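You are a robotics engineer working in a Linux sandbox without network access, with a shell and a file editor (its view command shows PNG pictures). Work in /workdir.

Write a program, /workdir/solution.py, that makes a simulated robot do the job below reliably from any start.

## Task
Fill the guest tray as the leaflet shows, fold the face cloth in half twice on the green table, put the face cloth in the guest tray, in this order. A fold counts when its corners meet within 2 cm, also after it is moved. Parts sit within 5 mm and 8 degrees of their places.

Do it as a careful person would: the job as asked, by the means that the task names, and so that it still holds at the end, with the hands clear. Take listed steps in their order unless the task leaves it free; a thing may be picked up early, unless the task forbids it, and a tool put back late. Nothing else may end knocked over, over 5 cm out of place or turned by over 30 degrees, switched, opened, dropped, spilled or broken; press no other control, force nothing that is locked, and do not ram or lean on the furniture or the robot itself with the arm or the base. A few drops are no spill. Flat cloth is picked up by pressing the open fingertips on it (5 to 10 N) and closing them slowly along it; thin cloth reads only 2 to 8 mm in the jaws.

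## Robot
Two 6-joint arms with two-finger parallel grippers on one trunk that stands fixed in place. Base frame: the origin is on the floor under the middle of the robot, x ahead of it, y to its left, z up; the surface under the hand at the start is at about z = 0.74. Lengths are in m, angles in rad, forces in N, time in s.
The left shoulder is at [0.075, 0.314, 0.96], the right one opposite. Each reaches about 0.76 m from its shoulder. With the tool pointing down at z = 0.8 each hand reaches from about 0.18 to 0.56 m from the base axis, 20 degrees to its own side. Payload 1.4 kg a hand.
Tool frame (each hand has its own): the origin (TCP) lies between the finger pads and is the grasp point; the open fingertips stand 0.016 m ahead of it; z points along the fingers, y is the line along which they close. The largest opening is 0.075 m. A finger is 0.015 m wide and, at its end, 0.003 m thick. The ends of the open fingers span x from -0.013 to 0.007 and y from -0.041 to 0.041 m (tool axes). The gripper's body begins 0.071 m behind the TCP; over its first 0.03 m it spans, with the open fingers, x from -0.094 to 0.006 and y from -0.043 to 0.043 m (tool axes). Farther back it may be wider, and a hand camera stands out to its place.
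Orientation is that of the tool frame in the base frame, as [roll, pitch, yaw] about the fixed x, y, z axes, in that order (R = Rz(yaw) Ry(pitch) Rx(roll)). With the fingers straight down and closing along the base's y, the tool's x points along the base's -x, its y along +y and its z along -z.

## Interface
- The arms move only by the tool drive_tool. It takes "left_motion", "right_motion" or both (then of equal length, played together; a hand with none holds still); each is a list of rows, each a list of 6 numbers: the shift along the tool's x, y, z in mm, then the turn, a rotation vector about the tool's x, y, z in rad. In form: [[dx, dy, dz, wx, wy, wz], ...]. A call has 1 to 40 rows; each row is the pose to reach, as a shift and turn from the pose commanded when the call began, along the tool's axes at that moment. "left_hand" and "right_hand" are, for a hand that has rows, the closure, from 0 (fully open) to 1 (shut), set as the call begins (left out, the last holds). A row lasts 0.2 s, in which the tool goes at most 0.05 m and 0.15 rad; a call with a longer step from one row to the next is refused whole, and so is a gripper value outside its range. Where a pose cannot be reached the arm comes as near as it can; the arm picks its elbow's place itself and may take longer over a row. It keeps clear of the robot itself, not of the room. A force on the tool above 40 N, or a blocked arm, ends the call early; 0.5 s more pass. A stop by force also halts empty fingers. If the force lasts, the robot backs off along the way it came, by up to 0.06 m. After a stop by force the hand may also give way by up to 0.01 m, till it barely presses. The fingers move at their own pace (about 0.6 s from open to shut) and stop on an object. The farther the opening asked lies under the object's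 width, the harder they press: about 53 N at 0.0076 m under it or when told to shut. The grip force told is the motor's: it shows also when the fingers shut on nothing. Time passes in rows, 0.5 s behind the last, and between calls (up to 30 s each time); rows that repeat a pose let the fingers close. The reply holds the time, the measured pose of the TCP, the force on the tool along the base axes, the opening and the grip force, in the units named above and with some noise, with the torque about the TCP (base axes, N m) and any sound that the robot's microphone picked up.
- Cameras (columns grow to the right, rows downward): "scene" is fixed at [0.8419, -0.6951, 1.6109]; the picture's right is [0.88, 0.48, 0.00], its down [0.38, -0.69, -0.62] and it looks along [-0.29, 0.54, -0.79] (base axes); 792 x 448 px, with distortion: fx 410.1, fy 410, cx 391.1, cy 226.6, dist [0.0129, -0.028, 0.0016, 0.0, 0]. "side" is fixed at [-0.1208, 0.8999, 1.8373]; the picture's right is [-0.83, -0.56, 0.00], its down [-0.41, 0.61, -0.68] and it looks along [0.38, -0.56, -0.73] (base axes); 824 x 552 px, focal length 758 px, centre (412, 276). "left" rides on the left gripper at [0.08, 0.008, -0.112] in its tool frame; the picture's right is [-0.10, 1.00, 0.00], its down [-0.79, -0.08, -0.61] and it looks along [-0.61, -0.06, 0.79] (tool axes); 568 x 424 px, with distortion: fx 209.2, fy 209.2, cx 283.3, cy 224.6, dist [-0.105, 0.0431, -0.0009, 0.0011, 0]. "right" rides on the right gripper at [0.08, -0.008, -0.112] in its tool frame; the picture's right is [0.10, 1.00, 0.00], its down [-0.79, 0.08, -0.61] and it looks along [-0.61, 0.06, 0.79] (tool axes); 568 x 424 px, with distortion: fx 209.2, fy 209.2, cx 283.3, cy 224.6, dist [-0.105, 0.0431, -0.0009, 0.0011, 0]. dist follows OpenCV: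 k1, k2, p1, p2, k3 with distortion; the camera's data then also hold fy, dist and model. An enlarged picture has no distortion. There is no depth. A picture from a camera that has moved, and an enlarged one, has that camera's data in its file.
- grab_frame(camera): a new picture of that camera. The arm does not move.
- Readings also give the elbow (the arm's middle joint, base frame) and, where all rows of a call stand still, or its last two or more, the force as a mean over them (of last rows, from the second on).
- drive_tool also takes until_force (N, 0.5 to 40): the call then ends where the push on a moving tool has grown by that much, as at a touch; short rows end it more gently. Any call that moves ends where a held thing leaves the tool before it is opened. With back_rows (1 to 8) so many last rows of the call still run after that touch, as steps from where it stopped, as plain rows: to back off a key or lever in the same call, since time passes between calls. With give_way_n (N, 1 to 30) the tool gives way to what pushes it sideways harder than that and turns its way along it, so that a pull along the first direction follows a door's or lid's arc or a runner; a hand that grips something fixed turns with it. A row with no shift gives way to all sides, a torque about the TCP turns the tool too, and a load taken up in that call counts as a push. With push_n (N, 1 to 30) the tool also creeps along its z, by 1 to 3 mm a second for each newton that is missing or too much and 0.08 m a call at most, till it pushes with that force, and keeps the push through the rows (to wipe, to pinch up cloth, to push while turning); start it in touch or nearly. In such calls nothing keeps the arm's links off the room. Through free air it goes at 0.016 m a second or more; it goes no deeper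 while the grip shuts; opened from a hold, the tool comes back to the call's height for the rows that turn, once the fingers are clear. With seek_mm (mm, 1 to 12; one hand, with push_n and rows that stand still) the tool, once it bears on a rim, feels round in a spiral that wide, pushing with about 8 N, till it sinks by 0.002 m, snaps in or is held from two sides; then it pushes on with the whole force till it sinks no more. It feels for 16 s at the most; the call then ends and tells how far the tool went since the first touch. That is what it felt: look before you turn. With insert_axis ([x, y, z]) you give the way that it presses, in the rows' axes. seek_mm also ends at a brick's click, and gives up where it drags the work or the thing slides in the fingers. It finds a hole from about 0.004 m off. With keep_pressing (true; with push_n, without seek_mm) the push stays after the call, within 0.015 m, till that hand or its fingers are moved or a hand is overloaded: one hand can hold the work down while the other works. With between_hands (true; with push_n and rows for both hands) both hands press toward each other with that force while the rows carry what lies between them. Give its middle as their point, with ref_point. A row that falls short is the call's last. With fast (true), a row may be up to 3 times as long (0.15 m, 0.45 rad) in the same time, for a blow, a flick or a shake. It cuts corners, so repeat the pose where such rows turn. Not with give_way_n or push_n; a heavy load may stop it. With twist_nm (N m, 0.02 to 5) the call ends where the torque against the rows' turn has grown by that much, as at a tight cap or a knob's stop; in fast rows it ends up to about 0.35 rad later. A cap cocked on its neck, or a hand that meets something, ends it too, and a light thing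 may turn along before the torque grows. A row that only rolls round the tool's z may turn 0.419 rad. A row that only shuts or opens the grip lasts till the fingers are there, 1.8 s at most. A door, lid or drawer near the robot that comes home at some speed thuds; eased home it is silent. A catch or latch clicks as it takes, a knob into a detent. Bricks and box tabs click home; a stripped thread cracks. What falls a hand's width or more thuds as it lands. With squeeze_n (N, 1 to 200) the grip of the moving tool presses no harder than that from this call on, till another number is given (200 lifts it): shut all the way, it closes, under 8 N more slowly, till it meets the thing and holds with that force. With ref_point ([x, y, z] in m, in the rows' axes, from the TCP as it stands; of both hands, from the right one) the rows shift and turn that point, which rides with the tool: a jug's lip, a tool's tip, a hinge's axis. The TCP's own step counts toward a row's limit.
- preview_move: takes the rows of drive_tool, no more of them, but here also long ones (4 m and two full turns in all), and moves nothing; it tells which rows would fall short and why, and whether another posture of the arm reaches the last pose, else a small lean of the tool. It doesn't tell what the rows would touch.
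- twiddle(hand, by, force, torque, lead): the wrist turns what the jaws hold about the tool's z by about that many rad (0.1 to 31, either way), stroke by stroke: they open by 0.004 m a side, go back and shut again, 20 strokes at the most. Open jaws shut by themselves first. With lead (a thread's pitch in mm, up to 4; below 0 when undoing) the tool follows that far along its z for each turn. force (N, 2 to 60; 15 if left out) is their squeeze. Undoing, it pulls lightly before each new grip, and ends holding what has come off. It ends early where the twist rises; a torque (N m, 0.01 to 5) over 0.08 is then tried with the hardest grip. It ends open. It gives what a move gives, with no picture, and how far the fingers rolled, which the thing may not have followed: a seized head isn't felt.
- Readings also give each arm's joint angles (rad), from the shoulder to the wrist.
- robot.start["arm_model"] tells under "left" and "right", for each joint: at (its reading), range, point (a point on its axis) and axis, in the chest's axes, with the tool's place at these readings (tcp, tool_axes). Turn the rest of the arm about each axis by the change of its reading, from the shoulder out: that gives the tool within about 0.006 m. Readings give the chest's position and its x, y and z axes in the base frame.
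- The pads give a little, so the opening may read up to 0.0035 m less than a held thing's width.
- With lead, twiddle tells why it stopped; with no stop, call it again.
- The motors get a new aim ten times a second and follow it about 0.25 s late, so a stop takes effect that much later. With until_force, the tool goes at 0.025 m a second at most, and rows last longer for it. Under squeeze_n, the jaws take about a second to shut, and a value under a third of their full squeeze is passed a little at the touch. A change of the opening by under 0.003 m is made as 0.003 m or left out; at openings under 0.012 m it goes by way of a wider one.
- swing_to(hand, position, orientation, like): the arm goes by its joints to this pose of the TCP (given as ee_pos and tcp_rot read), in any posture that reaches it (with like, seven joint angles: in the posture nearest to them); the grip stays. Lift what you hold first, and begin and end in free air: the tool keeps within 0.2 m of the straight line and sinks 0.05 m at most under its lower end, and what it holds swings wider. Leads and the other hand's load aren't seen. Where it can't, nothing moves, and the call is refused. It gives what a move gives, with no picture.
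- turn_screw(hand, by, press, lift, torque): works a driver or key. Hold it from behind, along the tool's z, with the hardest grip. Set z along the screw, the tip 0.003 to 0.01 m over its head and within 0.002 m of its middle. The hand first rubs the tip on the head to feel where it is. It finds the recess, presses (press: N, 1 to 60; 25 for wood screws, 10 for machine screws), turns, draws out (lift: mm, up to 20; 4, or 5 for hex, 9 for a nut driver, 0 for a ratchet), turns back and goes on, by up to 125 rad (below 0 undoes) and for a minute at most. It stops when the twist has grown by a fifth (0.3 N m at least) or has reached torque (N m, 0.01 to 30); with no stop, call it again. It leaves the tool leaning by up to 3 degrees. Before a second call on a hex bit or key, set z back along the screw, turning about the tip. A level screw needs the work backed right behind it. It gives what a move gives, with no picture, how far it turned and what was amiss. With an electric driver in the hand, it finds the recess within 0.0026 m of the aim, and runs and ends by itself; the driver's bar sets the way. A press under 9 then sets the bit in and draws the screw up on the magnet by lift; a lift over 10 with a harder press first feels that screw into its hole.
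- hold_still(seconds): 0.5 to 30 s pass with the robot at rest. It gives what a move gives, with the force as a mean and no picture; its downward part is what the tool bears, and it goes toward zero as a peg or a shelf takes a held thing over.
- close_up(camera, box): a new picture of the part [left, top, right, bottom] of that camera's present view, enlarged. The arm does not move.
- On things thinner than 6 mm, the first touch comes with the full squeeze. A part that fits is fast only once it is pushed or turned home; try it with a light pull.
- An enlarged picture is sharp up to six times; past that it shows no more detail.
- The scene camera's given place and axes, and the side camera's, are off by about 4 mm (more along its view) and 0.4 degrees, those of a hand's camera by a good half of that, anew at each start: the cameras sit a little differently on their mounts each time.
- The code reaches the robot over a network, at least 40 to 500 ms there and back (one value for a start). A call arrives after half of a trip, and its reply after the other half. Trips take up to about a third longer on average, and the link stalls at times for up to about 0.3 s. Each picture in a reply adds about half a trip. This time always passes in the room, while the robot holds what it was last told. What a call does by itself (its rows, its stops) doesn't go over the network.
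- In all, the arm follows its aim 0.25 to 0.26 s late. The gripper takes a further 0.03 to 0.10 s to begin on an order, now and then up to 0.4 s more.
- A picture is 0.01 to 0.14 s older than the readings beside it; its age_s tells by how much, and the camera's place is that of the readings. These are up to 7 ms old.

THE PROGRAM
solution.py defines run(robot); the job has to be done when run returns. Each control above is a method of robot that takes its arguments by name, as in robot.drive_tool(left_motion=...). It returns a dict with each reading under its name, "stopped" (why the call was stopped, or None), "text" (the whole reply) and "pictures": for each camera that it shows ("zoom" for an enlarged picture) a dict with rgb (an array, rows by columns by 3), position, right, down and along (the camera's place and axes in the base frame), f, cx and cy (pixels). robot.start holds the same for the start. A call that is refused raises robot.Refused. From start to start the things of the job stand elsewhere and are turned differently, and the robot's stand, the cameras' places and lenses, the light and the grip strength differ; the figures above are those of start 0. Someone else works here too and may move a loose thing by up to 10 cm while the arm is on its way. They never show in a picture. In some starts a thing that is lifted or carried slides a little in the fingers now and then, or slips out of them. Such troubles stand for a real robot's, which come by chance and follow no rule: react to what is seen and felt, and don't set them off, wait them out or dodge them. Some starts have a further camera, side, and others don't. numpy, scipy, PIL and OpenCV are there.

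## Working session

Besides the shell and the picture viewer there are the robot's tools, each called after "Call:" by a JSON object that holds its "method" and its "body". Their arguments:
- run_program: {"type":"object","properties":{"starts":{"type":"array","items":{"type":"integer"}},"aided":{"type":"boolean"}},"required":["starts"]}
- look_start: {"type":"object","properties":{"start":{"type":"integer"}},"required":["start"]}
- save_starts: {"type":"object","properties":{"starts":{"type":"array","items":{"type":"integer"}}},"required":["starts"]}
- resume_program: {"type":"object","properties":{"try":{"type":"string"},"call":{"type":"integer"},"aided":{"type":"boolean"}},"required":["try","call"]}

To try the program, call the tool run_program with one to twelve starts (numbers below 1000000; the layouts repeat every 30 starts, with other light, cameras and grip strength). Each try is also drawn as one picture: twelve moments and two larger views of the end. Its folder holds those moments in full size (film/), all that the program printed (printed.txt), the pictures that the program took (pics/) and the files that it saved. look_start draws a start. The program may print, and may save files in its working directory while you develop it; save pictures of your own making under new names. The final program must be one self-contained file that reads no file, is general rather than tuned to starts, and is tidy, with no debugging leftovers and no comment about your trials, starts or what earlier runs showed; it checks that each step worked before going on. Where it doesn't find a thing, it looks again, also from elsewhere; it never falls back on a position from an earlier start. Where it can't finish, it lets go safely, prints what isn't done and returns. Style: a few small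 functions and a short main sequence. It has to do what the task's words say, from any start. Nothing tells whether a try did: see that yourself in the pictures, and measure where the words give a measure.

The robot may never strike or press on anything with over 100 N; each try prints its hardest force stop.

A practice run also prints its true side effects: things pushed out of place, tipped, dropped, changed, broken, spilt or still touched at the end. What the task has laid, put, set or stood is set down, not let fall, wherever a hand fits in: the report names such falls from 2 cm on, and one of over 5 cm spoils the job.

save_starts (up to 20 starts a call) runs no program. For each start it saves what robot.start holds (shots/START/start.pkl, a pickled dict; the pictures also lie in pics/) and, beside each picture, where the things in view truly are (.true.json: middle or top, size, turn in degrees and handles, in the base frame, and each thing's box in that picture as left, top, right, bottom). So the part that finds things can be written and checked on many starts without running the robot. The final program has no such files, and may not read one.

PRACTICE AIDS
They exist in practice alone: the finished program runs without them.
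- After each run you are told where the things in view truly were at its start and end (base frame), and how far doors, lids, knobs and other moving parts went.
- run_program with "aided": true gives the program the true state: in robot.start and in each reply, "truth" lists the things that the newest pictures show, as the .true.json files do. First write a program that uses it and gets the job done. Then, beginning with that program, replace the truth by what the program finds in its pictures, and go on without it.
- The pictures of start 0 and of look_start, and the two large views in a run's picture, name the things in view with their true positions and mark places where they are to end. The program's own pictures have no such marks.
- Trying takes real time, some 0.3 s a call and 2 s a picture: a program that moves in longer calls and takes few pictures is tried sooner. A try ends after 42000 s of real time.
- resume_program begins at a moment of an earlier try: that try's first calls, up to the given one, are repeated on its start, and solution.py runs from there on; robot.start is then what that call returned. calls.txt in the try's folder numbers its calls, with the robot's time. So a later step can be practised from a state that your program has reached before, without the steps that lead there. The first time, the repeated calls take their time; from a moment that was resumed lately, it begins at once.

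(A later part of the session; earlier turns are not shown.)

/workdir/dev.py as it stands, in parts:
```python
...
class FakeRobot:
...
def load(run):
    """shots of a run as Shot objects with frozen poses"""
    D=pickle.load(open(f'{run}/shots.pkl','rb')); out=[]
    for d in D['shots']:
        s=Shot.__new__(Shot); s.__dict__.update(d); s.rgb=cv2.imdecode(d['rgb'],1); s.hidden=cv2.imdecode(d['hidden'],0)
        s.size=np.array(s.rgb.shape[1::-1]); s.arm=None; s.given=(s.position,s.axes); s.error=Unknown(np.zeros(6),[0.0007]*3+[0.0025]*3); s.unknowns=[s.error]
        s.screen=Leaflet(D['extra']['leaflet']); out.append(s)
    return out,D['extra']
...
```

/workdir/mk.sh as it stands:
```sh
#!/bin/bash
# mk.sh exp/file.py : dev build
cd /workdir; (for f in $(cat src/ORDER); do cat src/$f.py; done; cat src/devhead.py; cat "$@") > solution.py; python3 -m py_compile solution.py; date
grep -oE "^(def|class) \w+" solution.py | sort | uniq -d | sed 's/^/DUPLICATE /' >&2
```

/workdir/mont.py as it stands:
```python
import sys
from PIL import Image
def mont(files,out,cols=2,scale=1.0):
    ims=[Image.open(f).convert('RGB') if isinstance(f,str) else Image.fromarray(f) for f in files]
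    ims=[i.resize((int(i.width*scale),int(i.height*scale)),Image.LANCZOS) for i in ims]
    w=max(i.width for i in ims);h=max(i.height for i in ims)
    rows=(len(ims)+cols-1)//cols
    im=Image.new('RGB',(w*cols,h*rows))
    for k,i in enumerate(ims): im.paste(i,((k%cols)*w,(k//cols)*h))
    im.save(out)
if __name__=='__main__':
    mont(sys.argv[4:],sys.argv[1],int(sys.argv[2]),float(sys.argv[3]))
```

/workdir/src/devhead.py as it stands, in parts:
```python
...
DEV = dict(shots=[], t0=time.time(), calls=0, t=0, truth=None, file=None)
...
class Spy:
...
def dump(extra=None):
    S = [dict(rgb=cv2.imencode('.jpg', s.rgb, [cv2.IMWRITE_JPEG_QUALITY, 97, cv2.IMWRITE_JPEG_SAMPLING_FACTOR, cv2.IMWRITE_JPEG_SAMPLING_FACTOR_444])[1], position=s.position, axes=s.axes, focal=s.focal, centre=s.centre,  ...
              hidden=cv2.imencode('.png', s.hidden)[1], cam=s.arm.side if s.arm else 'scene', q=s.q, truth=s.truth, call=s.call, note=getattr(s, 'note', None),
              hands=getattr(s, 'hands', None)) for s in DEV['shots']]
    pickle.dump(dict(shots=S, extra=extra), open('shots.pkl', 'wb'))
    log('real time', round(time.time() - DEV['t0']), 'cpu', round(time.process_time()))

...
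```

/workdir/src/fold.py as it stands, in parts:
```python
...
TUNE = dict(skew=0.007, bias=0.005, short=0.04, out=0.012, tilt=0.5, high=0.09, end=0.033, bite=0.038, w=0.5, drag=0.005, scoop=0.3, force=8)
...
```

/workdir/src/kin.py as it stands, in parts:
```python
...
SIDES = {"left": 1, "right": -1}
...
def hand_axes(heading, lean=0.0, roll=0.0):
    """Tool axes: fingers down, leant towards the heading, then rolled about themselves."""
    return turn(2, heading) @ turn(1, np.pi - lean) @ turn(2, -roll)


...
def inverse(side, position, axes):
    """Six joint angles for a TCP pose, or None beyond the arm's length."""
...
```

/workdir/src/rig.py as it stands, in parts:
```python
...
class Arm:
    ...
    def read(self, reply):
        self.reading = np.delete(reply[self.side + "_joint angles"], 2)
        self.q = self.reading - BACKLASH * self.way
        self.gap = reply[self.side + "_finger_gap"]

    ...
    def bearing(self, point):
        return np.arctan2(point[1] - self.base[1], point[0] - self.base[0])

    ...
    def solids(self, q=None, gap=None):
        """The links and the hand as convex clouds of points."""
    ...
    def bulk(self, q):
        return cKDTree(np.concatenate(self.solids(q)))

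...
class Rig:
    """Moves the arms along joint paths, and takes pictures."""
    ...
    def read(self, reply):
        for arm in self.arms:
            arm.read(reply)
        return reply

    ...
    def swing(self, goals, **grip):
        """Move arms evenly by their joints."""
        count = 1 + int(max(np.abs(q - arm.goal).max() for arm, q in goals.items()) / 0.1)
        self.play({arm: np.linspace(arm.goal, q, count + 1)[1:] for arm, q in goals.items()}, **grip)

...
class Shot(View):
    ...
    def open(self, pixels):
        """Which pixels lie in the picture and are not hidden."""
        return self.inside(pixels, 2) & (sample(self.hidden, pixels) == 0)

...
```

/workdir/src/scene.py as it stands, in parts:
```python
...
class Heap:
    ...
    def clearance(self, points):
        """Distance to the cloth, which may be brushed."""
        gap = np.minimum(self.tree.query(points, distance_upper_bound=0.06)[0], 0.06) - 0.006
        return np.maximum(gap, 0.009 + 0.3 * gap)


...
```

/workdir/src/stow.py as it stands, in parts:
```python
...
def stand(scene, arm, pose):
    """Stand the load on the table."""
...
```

View /workdir/v/s.png

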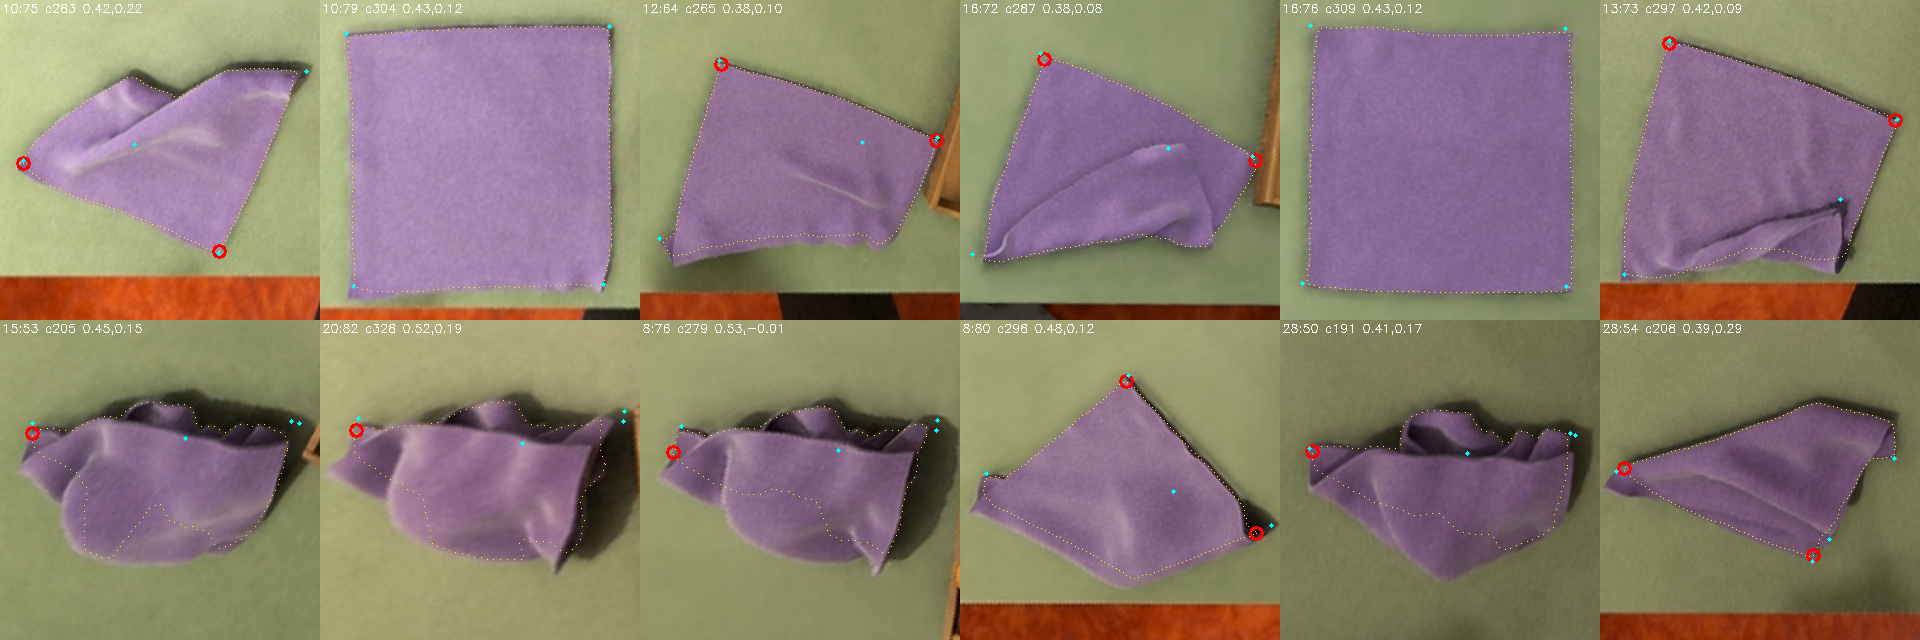

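```bash
cd /workdir && cat mkr.sh exp/d5.py; cat exp/h.py | head -30; cat > exp/b1.py <<'E'
def run(robot):
    rig=Rig(Spy(robot)); rng=np.random.default_rng(int(abs(rig.lenses['scene'].position[0])*1e5)); out=[]
    for a in rig.arms: a.parked=np.array([-1.1,-.5,1.9,1.2,np.pi/2,0])
    rig.swing({a:a.parked for a in rig.arms}); DEV['file']=None
    for a in rig.arms:
        s=SIDES[a.side]
        rig.swing({a:inverse(a.side,np.array([.38,s*.1,.9]),hand_axes(-s*.5))})
        for k in range(150):
            y=s*rng.uniform(-.12,.4); z=.756+rng.uniform(0,1)**2*.33; b=a.bearing([.26,y])
            R=hand_axes(b+rng.uniform(-1.5,1.5),rng.uniform(-.4,.7),0) if k%2 else hand_axes(b,rng.uniform(-.4,.7),rng.uniform(-1.8,1.8))
            P=[np.array([x,y,z]) for x in np.arange(.40,.12,-.008)]; P=[p for p in P if (q:=inverse(a.side,p,R)) is not None and np.all(q>a.limits[:,0]) and np.all(q<a.limits[:,1])]
            if len(P)<5: continue
            o,A=a.sent
            try: t=robot.preview_move(**{a.side+'_motion':[np.r_[(p-o)@A*1000,Rotation.from_matrix(A.T@R).as_rotvec()].tolist() for p in P]})['text']
            except robot.Refused as e: t='REFUSED '+str(e)
            out.append((a.side,P,R,t))
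        rig.swing({a:a.parked})
    pickle.dump(out,open('prev.pkl','wb'))
E
./mk.sh exp/b1.py
```

```text
#!/bin/bash
# mkr.sh exp/file.py state1.pkl ... : dev build for resuming; picks the state whose joint goal matches the start
cd /workdir; X=$1; shift
python3 - "$@" > /tmp/states.py <<'P'
import sys,base64
print("STATES =", [base64.b64encode(open(f,'rb').read()) for f in sys.argv[1:]])
print('''
def dev_resume(robot):
    import base64
    Ds=[pickle.loads(base64.b64decode(s)) for s in STATES]
    pos=np.array(robot.start['pictures']['scene']['position']) if 'scene' in robot.start.get('pictures',{}) else None
    def miss(D):
        m=sum(np.abs(np.delete(robot.start[d['side']+'_joint angles'],2)-d['goal']).sum() for d in D['arms'])
        return m+(100*np.linalg.norm(pos-D['lenses']['scene']['position']) if pos is not None else 0)
    D=min(Ds,key=miss)
    scene=dev_load(Spy(robot),D); log('resumed',[round(miss(D),3) for D in Ds],list(robot.start.get('pictures',{})))
    return scene
''')
P
./mk.sh /tmp/states.py $X
def main(scene,rig,L,R):
    TUNE.update(PAR)
    if PAR.get('first'): fold_first(scene,spread(scene)); make_way(scene); dev_save(scene,'fold1.pkl')
    o=see_cloth(scene,.006); Q=quadrangle(o); log(Q,side_lengths(Q),shortfalls(o,Q))
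    fold_second(scene,Q); make_way(scene); dev_zoom(scene,'flip'); dev_save(scene,'flip.pkl')
    o=see_cloth(scene,.012); Q=quadrangle(o); log(Q,side_lengths(Q),shortfalls(o,Q))
    put_in_bay(scene,Q); make_way(scene); dev_zoom(scene,'laid')
def tc(): return true_things().get('cloth')
def own(): return np.array(tc()['own_corners'])
def snap(scene,note,around=None):
    s=scene.rig.look(None,around if around is not None else block((.25,-.05,.74),(.65,.45,1.1),1)); s.note=note
    log(note,dev_cloth(),[(tips(a.pose()).round(3),a.gap) for a in scene.rig.arms]); return s
def zoom(scene,note,r=.2):
    return snap(scene,note,at_level(tc()['centre'],.75)+block([-r*.8,-r*.8,0],[r*.8,r*.8,.01],1))
def run(robot):
    scene=dev_resume(robot)
    try: main(scene,scene.rig,*scene.rig.arms)
    except Exception:
        log(traceback.format_exc()); print(traceback.format_exc()[-200:])
    finally:
        dump(dict(table=scene.table.place.value,tray=scene.tray.place.value,leaflet=scene.leaflet.place.value))
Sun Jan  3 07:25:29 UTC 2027
```

Call:
{"method": "run_program", "body": {"starts": [9], "aided": true}}

```text
start 9: the program ran to its end; ended at 81 s after 281 calls; force stops 0; side effects: none; picture: runs/051_start9/film.png
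truly, at the start (base frame, m): guest tray middle [0.431, -0.243, 0.753], turned 40.0 degrees; round soap dish middle [0.551, 0.252, 0.751], turned 174.0 degrees; round honey soap middle [0.528, 0.135, 0.754], turned 46.0 degrees; hand salve pot middle [0.621, 0.37, 0.761], turned -19.0 degrees; votive candle middle [0.476, 0.332, 0.765], turned -98.0 degrees; lip balm tube middle [0.415, 0.324, 0.773], turned -60.0 degrees; face cloth middle [0.439, 0.059, 0.761], its own corners [[0.457, 0.05, 0.743], [0.485, -0.04, 0.751], [0.476, -0.039, 0.771], [0.479, 0.194, 0.743]], 26% lying open; green table top [0.56, 0.0, 0.74], turned -90.0 degrees; guest tray top [0.465, -0.282, 0.746], turned 40.0 degrees
truly, at the end (base frame, m): guest tray middle [0.431, -0.243, 0.753], turned 40.0 degrees; round soap dish middle [0.551, 0.252, 0.751], turned 174.0 degrees; round honey soap middle [0.528, 0.135, 0.754], turned 46.0 degrees; hand salve pot middle [0.621, 0.37, 0.761], turned -19.0 degrees; votive candle middle [0.476, 0.332, 0.765], turned -98.0 degrees; lip balm tube middle [0.415, 0.324, 0.773], turned -60.0 degrees; face cloth middle [0.439, 0.059, 0.761], its own corners [[0.457, 0.05, 0.743], [0.485, -0.04, 0.751], [0.476, -0.039, 0.771], [0.479, 0.194, 0.743]], 26% lying open; green table top [0.56, 0.0, 0.74], turned -90.0 degrees; guest tray top [0.465, -0.282, 0.746], turned 40.0 degrees
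```

```bash
cd /workdir && python3 -c "
import pickle
D=pickle.load(open('runs/051_start9/prev.pkl','rb')); print(len(D))
for d in D[:4]: print(d[3][:500],'\n')"
```

```text
274
left hand would fall short: row 23, 24, 25, 26, 27, 28, 29, 30, 31, 32, 33, 34, 35 (row 23: the arm would meet the robot's body; short by 0.009 m and 0.0 rad; no clear posture reaches the last pose from here) 

left hand would fall short: row 20, 21, 22, 23, 24, 25, 26, 27, 28, 29, 30, 31, 32, 33, 34, 35 (row 20: the arm would meet the robot's body; short by 0.011 m and 0.0 rad; no clear posture reaches the last pose from here) 

left hand would fall short: row 24, 25, 26, 27, 28, 29, 30, 31, 32, 33, 34, 35 (row 24: the arm would meet the robot's body; short by 0.01 m and 0.0 rad; no clear posture reaches the last pose from here) 

every row is in reach 
```

```bash
cd /workdir && cat > body.py <<'E'
exec(open('dev.py').read()); import re
D=pickle.load(open('runs/051_start9/prev.pkl','rb')); rig=Rig(FakeRobot(9))
for a in rig.arms:
    a.offsets.value[:]=0; a.stand.value[:]=0; a.parked=np.array([-1.1,-.5,1.9,1.2,np.pi/2,0]); a.parked_bulk=a.bulk(a.parked)
rows=[]
for side,P,R,t in D:
    m=re.search(r'\(row (\d+): ([^;]+);',t); a=getattr(rig,side)
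    if m and 'body' in m.group(2) and int(m.group(1))>1:
        i=int(m.group(1))-1; p=(P[i]+P[i-1])/2; q=inverse(side,p,R); S=a.solids(q,.075)[1:]
        c=[rig.clearance(a,s) for s in S]; k=np.argmin([x.min() for x in c]); rows.append((c[k].min(),k,*(S[k][c[k].argmin()]*[1,SIDES[side],1]),*p))
rows=np.array(sorted(rows)); print(len(rows)); print(rows[::3].round(3))
E
python3 body.py
```

```text
202
[[-0.052 11.     0.089  0.316  0.9    0.204  0.348  0.787]
 [-0.031 11.     0.091  0.344  0.94   0.204 -0.301  0.829]
 [-0.03  11.     0.11   0.105  0.862  0.22   0.053  0.791]
 [-0.028  7.     0.1    0.262  0.975  0.156 -0.181  0.928]
 [-0.027 11.     0.112  0.198  0.865  0.188 -0.244  0.757]
 [-0.026  6.     0.11   0.305  0.991  0.188  0.307  0.931]
 [-0.025 11.     0.085  0.354  0.925  0.18  -0.351  0.791]
 [-0.023 11.     0.083 -0.029  0.869  0.164  0.047  0.756]
 [-0.022 11.     0.107  0.258  0.958  0.228  0.293  0.853]
 [-0.02   5.     0.08   0.241  0.978  0.132  0.236  0.952]
 [-0.019 11.     0.124  0.315  0.955  0.188  0.3    0.806]
 [-0.018 11.     0.097  0.067  0.874  0.172  0.066  0.756]
 [-0.016  7.     0.112  0.345  0.952  0.14   0.378  0.886]
 [-0.016 11.     0.093  0.329  1.014  0.196 -0.381  0.915]
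 [-0.013 11.     0.124 -0.04   0.879  0.204  0.073  0.768]
 [-0.012 11.     0.13   0.077  0.877  0.196 -0.131  0.766]
 [-0.011 11.     0.131  0.11   0.879  0.212  0.165  0.763]
 [-0.01   7.     0.13   0.166  0.882  0.22   0.179  0.848]
 [-0.009 11.     0.133  0.115  0.88   0.236  0.174  0.767]
 [-0.007 11.     0.129  0.144  0.885  0.22  -0.079  0.8  ]
 [-0.004 11.     0.138  0.012  0.872  0.252 -0.013  0.756]
 [-0.004 11.     0.138  0.27   0.871  0.276  0.234  0.788]
 [-0.003  5.     0.137  0.095  0.886  0.188  0.081  0.891]
 [-0.002 11.     0.105  0.141  0.89   0.164  0.173  0.767]
 [-0.001 11.     0.112  0.383  0.891  0.156  0.399  0.76 ]
 [-0.001  7.     0.141  0.211  0.878  0.228  0.29   0.835]
 [-0.    11.     0.144  0.289  0.882  0.22  -0.211  0.759]
 [ 0.001 11.     0.143  0.134  0.845  0.244 -0.039  0.756]
 [ 0.002 11.     0.1   -0.105  0.894  0.196  0.099  0.792]
 [ 0.003 11.     0.144  0.28   0.805  0.284 -0.201  0.768]
 [ 0.004  7.     0.143  0.006  0.801  0.252  0.09   0.756]
 [ 0.005  6.     0.149  0.288  0.904  0.212 -0.232  0.836]
 [ 0.005 11.     0.149  0.314  0.862  0.276  0.324  0.758]
 [ 0.006  6.     0.147  0.05   0.883  0.26  -0.089  0.815]
 [ 0.007 11.     0.149  0.176  0.83   0.276  0.097  0.762]
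 [ 0.007  7.     0.146 -0.063  0.889  0.22  -0.088  0.829]
 [ 0.008  0.     0.152  0.289  0.928  0.3   -0.215  0.762]
 [ 0.008 11.     0.15   0.189  0.849  0.3   -0.163  0.786]
 [ 0.009  4.     0.149  0.127  0.889  0.188  0.092  0.863]
 [ 0.009  6.     0.15  -0.141  0.886  0.268  0.08   0.828]
 [ 0.01   7.     0.149 -0.039  0.891  0.212  0.057  0.841]
 [ 0.011 11.     0.153 -0.088  0.836  0.3   -0.11   0.767]
 [ 0.011  7.     0.153 -0.112  0.836  0.252 -0.04   0.759]
 [ 0.011 11.     0.127  0.136  0.903  0.212 -0.192  0.807]
 [ 0.012  7.     0.154 -0.101  0.846  0.276 -0.11   0.769]
 [ 0.012  6.     0.154  0.275  0.839  0.228 -0.235  0.77 ]
 [ 0.012 11.     0.154  0.203  0.839  0.3   -0.18   0.766]
 [ 0.013 11.     0.155  0.225  0.811  0.308  0.203  0.757]
 [ 0.013  3.     0.154 -0.003  0.888  0.204 -0.011  0.866]
 [ 0.014  6.     0.156  0.042  0.836  0.228 -0.01   0.761]
 [ 0.014  3.     0.156 -0.052  0.859  0.172 -0.015  0.877]
 [ 0.015  7.     0.157  0.209  0.88   0.212  0.245  0.807]
 [ 0.015 11.     0.157  0.144  0.81   0.316  0.147  0.766]
 [ 0.015  4.     0.156 -0.069  0.887  0.212  0.073  0.838]
 [ 0.015  6.     0.159  0.289  0.851  0.228 -0.238  0.784]
 [ 0.016  6.     0.158 -0.02   0.853  0.228 -0.092  0.793]
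 [ 0.016  6.     0.159  0.28   0.89   0.212 -0.321  0.805]
 [ 0.016  7.     0.158  0.427  0.873  0.228 -0.387  0.776]
 [ 0.017 11.     0.159  0.008  0.846  0.3   -0.031  0.771]
 [ 0.017  6.     0.159  0.032  0.878  0.252 -0.095  0.787]
 [ 0.018  6.     0.16   0.233  0.863  0.228 -0.222  0.779]
 [ 0.019  3.     0.16  -0.01   0.803  0.172  0.05   0.818]
 [ 0.019  7.     0.161 -0.101  0.853  0.236 -0.011  0.769]
 [ 0.02  11.     0.109  0.149  0.912  0.172  0.136  0.788]
 [ 0.021  7.     0.163 -0.116  0.846  0.22  -0.088  0.758]
 [ 0.022  3.     0.164  0.152  0.85   0.204 -0.138  0.858]
 [ 0.024  2.     0.166  0.004  0.845  0.188 -0.036  0.866]
 [ 0.024  2.     0.166  0.131  0.814  0.18   0.092  0.829]]
```

```bash
cd /workdir && cat > f1.py <<'E'
import re,sys,glob,numpy as np
np.set_printoptions(precision=0,suppress=True,linewidth=200)
num=lambda l:np.array([float(x) for x in re.findall(r'-?\d+\.?\d*(?:e-?\d+)?',l.split(']',1)[1].split(None,1)[1])])
u=lambda v:v/np.linalg.norm(v); left=lambda v:np.array([-v[1],v[0]])
for f in sys.argv[1:]:
  L=open(f).read().split('\n'); st=None
  for l in L:
    if ' TUNE ' in l: skew=float(re.search(r"skew': ([\d.]+)",l).group(1))*1000
    if ' FLAT ' in l: st=dict(flat=num(l)[:12].reshape(4,3),c=[])
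    if not st: continue
    if ' laying ' in l: st['ends']=num(l)[:4].reshape(2,2)*1000
    if ' pressed ' in l: st['p']=num(l).reshape(2,9)
    if ' shut ' in l: st['s']=num(l).reshape(2,4)
    if ' corner [' in l: n=num(l); st['c'].append(n[2:4]*1000); st['ct']=n[5:17].reshape(4,3)
    if ' set down' in l: st['d']=num(l).reshape(2,3)
    if ' FOLD1 ' in l:
        F=num(l)[:12].reshape(4,3); al=u(st['c'][1]-st['c'][0]); a0=u(st['ends'][1]-st['ends'][0])
        for k,s in enumerate((1,-1)):
            i=np.linalg.norm(st['flat'][:,:2]-st['ends'][k],axis=1).argmin(); d=u(s*a0+left(a0))
            tip=st['p'][k,:2]+12*d+st['s'][k,1:3]
            j=[m for m in np.argsort(np.linalg.norm(F[:,:2]-st['c'][k],axis=1)) if m!=i][0]
            goal=st['c'][k]+skew*(al-s*left(al))-5*left(al); tip2=goal+24*u(s*al+left(al))+st['d'][k,:2]
            print(f[14:17],'LR'[k],'est-true',st['ends'][k]-st['flat'][i,:2],'z',st['flat'][i,2],'bite',tip-st['flat'][i,:2],'tip2-corner',tip2-F[i,:2],'z',F[i,2],'top-goal',F[i,:2]-goal,'| sight err',st['c'][k]-st['ct'][j,:2],'z',st['ct'][j,2],'bottom moved',F[j,:2]-st['ct'][j,:2])
        st=None
E
python3 f1.py runs/050_start{6,7,12}/log.txt | sort -k2,2 -s
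```

```text
6/l L est-true [ 7. -3.] z 3.0 bite [ 17. -18.] tip2-corner [ 17. -12.] z 9.0 top-goal [-2. -6.] | sight err [ 5. -0.] z 7.0 bottom moved [ 1. -4.]
6/l L est-true [ 4. -3.] z 3.0 bite [ 13. -16.] tip2-corner [12. -9.] z 15.0 top-goal [ 3. -8.] | sight err [6. 2.] z 14.0 bottom moved [-1. -5.]
6/l L est-true [ 6. -2.] z 7.0 bite [ 16. -16.] tip2-corner [ 18. -14.] z 17.0 top-goal [-3. -4.] | sight err [7. 0.] z 5.0 bottom moved [3. 2.]
7/l L est-true [-4.  1.] z 4.0 bite [  5. -12.] tip2-corner [ 5. -9.] z 12.0 top-goal [11. -9.] | sight err [-4. -0.] z 3.0 bottom moved [ 1. -5.]
7/l L est-true [-3. -0.] z 3.0 bite [  7. -13.] tip2-corner [ 6. -7.] z 21.0 top-goal [ 11. -10.] | sight err [-3.  1.] z 3.0 bottom moved [ 1. -2.]
7/l L est-true [4. 6.] z 3.0 bite [13. -7.] tip2-corner [10. -2.] z 11.0 top-goal [  7. -14.] | sight err [-5.  3.] z 12.0 bottom moved [ 5. -2.]
6/l R est-true [ 2. -4.] z 9.0 bite [13. 13.] tip2-corner [14.  9.] z 17.0 top-goal [ 5. 11.] | sight err [-1. -4.] z 11.0 bottom moved [2. 2.]
6/l R est-true [ 2. -4.] z 7.0 bite [16. 10.] tip2-corner [11.  4.] z 17.0 top-goal [ 6. 14.] | sight err [ 3. -1.] z 3.0 bottom moved [1. 0.]
6/l R est-true [ 2. -2.] z 3.0 bite [14. 12.] tip2-corner [13.  7.] z 18.0 top-goal [7. 9.] | sight err [-2. -4.] z 13.0 bottom moved [-1.  2.]
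7/l R est-true [-4. -1.] z 12.0 bite [ 8. 13.] tip2-corner [ 6. 10.] z 16.0 top-goal [11.  8.] | sight err [-5. -2.] z 3.0 bottom moved [10.  2.]
7/l R est-true [ 3. -2.] z 3.0 bite [14. 10.] tip2-corner [9. 7.] z 8.0 top-goal [9. 8.] | sight err [-6. -2.] z 4.0 bottom moved [5. 0.]
7/l R est-true [-5.  3.] z 10.0 bite [ 7. 17.] tip2-corner [ 3. 11.] z 13.0 top-goal [14.  6.] | sight err [-7. -1.] z 3.0 bottom moved [6. 3.]Traceback (most recent call last):
  File "/workdir/f1.py", line 12, in <module>
    if ' pressed ' in l: st['p']=num(l).reshape(2,9)
                                 ~~~~~~~~~~~~~~^^^^^
ValueError: cannot reshape array of size 9 into shape (2,9)
```

```bash
cd /workdir && cat kin1.py; sed -n 60,80p dev.py; grep -n "def ease" -A22 src/stow.py; grep -n "^HOVER\|^def lifted" -A3 src/stow.py
```

```text
exec(open('/workdir/dev.py').read())
for s in range(30):
    sc=true_scene(s); sc.heap=None
    for p in sc.parts: p.put(sc.seat(p)[0],np.eye(3)); p.stowed=True
    w=work_place(sc); strip=w+np.array([[.008,-.15],[.155,-.15],[.155,.15],[.008,.15]])
    got=[]
    def scoop(*a): raise KeyError
    def log(*a): got.append(a)
    try: fold_second(sc,strip)
    except KeyError: pass
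    except Trouble: got.append(DEV['why'])
    packet=w+np.array([[.008,-.15],[.155,-.15],[.155,.005],[.008,.005]]); R=sc.rig.right
    ws=sorted(carrying_ways(sc,R,packet),key=first,reverse=True)
    bay=sc.tray.world([*Tray.bay,0])
    print(s,w.round(2),got,'r',round(R.distance(packet.mean(0)),2),'bay',bay[:2].round(2),round(R.distance(bay),2),len(ws),[(round(float(r),1),round(float(np.arccos(-y[0][1][2,2])),2),round(float(wrap(angle_of(y[-1][1][:,1])-angle_of(y[0][1][:,1]))),1)) for r,y in ws[:2]] or DEV.get('why'))
    T.setdefault('leaflet',dict(c=T['table']['c']+[.23,-.1,0],yaw=-90))
    yaw=lambda n:np.radians(T[n]['yaw'])
    sc=Scene(rig,Table([*T['table']['c'][:2],0]),Tray([*T['tray']['c'][:2],yaw('tray')]),Leaflet([*T['leaflet']['c'][:2],(yaw('leaflet')+np.pi/4)%(np.pi/2)-np.pi/4])); rig.screen=sc.leaflet
    for p in sc.parts: p.put(at_level(T[p.name]['c'],TABLE_Z),np.eye(3))
    h=sc.heap=Heap.__new__(Heap); C=np.array(T['cloth']['corners']+T['cloth']['own_corners'])[:,:2].astype(np.float32); H=cv2.convexHull(C)
    h.cells=np.array([[*g[:2],z] for g in sc.spots(.01) for d in [cv2.pointPolygonTest(H,tuple(g[:2]),True)+.015] if d>0 for z in np.arange(.744,min(T['cloth']['top_z'],.76+d),.01)]); h.tree=cKDTree(h.cells)
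    return sc
25:def ease(arm, pose, margin=0.03):
26-    """How comfortably an arm reaches a pose and the air above it (0 at best), or None."""
27-    postures = [arm.solve(*lifted(pose, height), margin) for height in (-0.005, HOVER)]
28-    if any(q is None for q in postures):
29-        return None
30-    spare = np.minimum(postures - arm.limits[:, 0], arm.limits[:, 1] - postures).min(0)
31-    return -np.sum(ramp(spare, np.array([0.2, 0.2, 0.6, 0.2, 0.3, 0.3]), 0) ** 2) - 0.02 * postures[0][5] ** 2
32-
33-
34-def crowding(scene, arm, pose, part, gap, leeway=0.0):
35-    """How close a hand comes to other things on its way down to a pose; infinite if it meets them."""
36-    room = np.min([scene.room(arm, arm.solve(*lifted(pose, height)), gap, part)[:, :3] for height in (0.006, 0.03, HOVER)], 0)
37-    room[0, 2] -= 0.006
38-    return np.sum(ramp(room, 0.015, 0) ** 2) if room.min() > -leeway else np.inf
39-
40-
41-def best_approach(scene, arm, part, hold, origin, gap, posture=np.eye(3)):
42-    """The rating and the tool's pose of the best heading for a hold on a part at origin."""
43-    turns = [posture @ turn(2, angle) for angle in np.radians(np.arange(0, 360, 10))]
44-    poses = [(origin + axes @ hold[0], axes @ hold[1]) for axes in turns]
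45-    rated = sorted([(e, pose) for pose in poses if (e := ease(arm, pose)) is not None], key=first, reverse=True)
46-    best = -np.inf, None
47-    for rating, pose in rated:
7:HOVER, SQUEEZE = 0.06, 14
8-LEANS = (0.05, -0.1, 0.2, -0.25, 0.35, 0.5, -0.45, 0.62, 0.72, 0.8, 0.86, 0.92)
9-
10-
11:def lifted(pose, height):
12-    return pose[0] + height * UP, pose[1]
13-
14-
```

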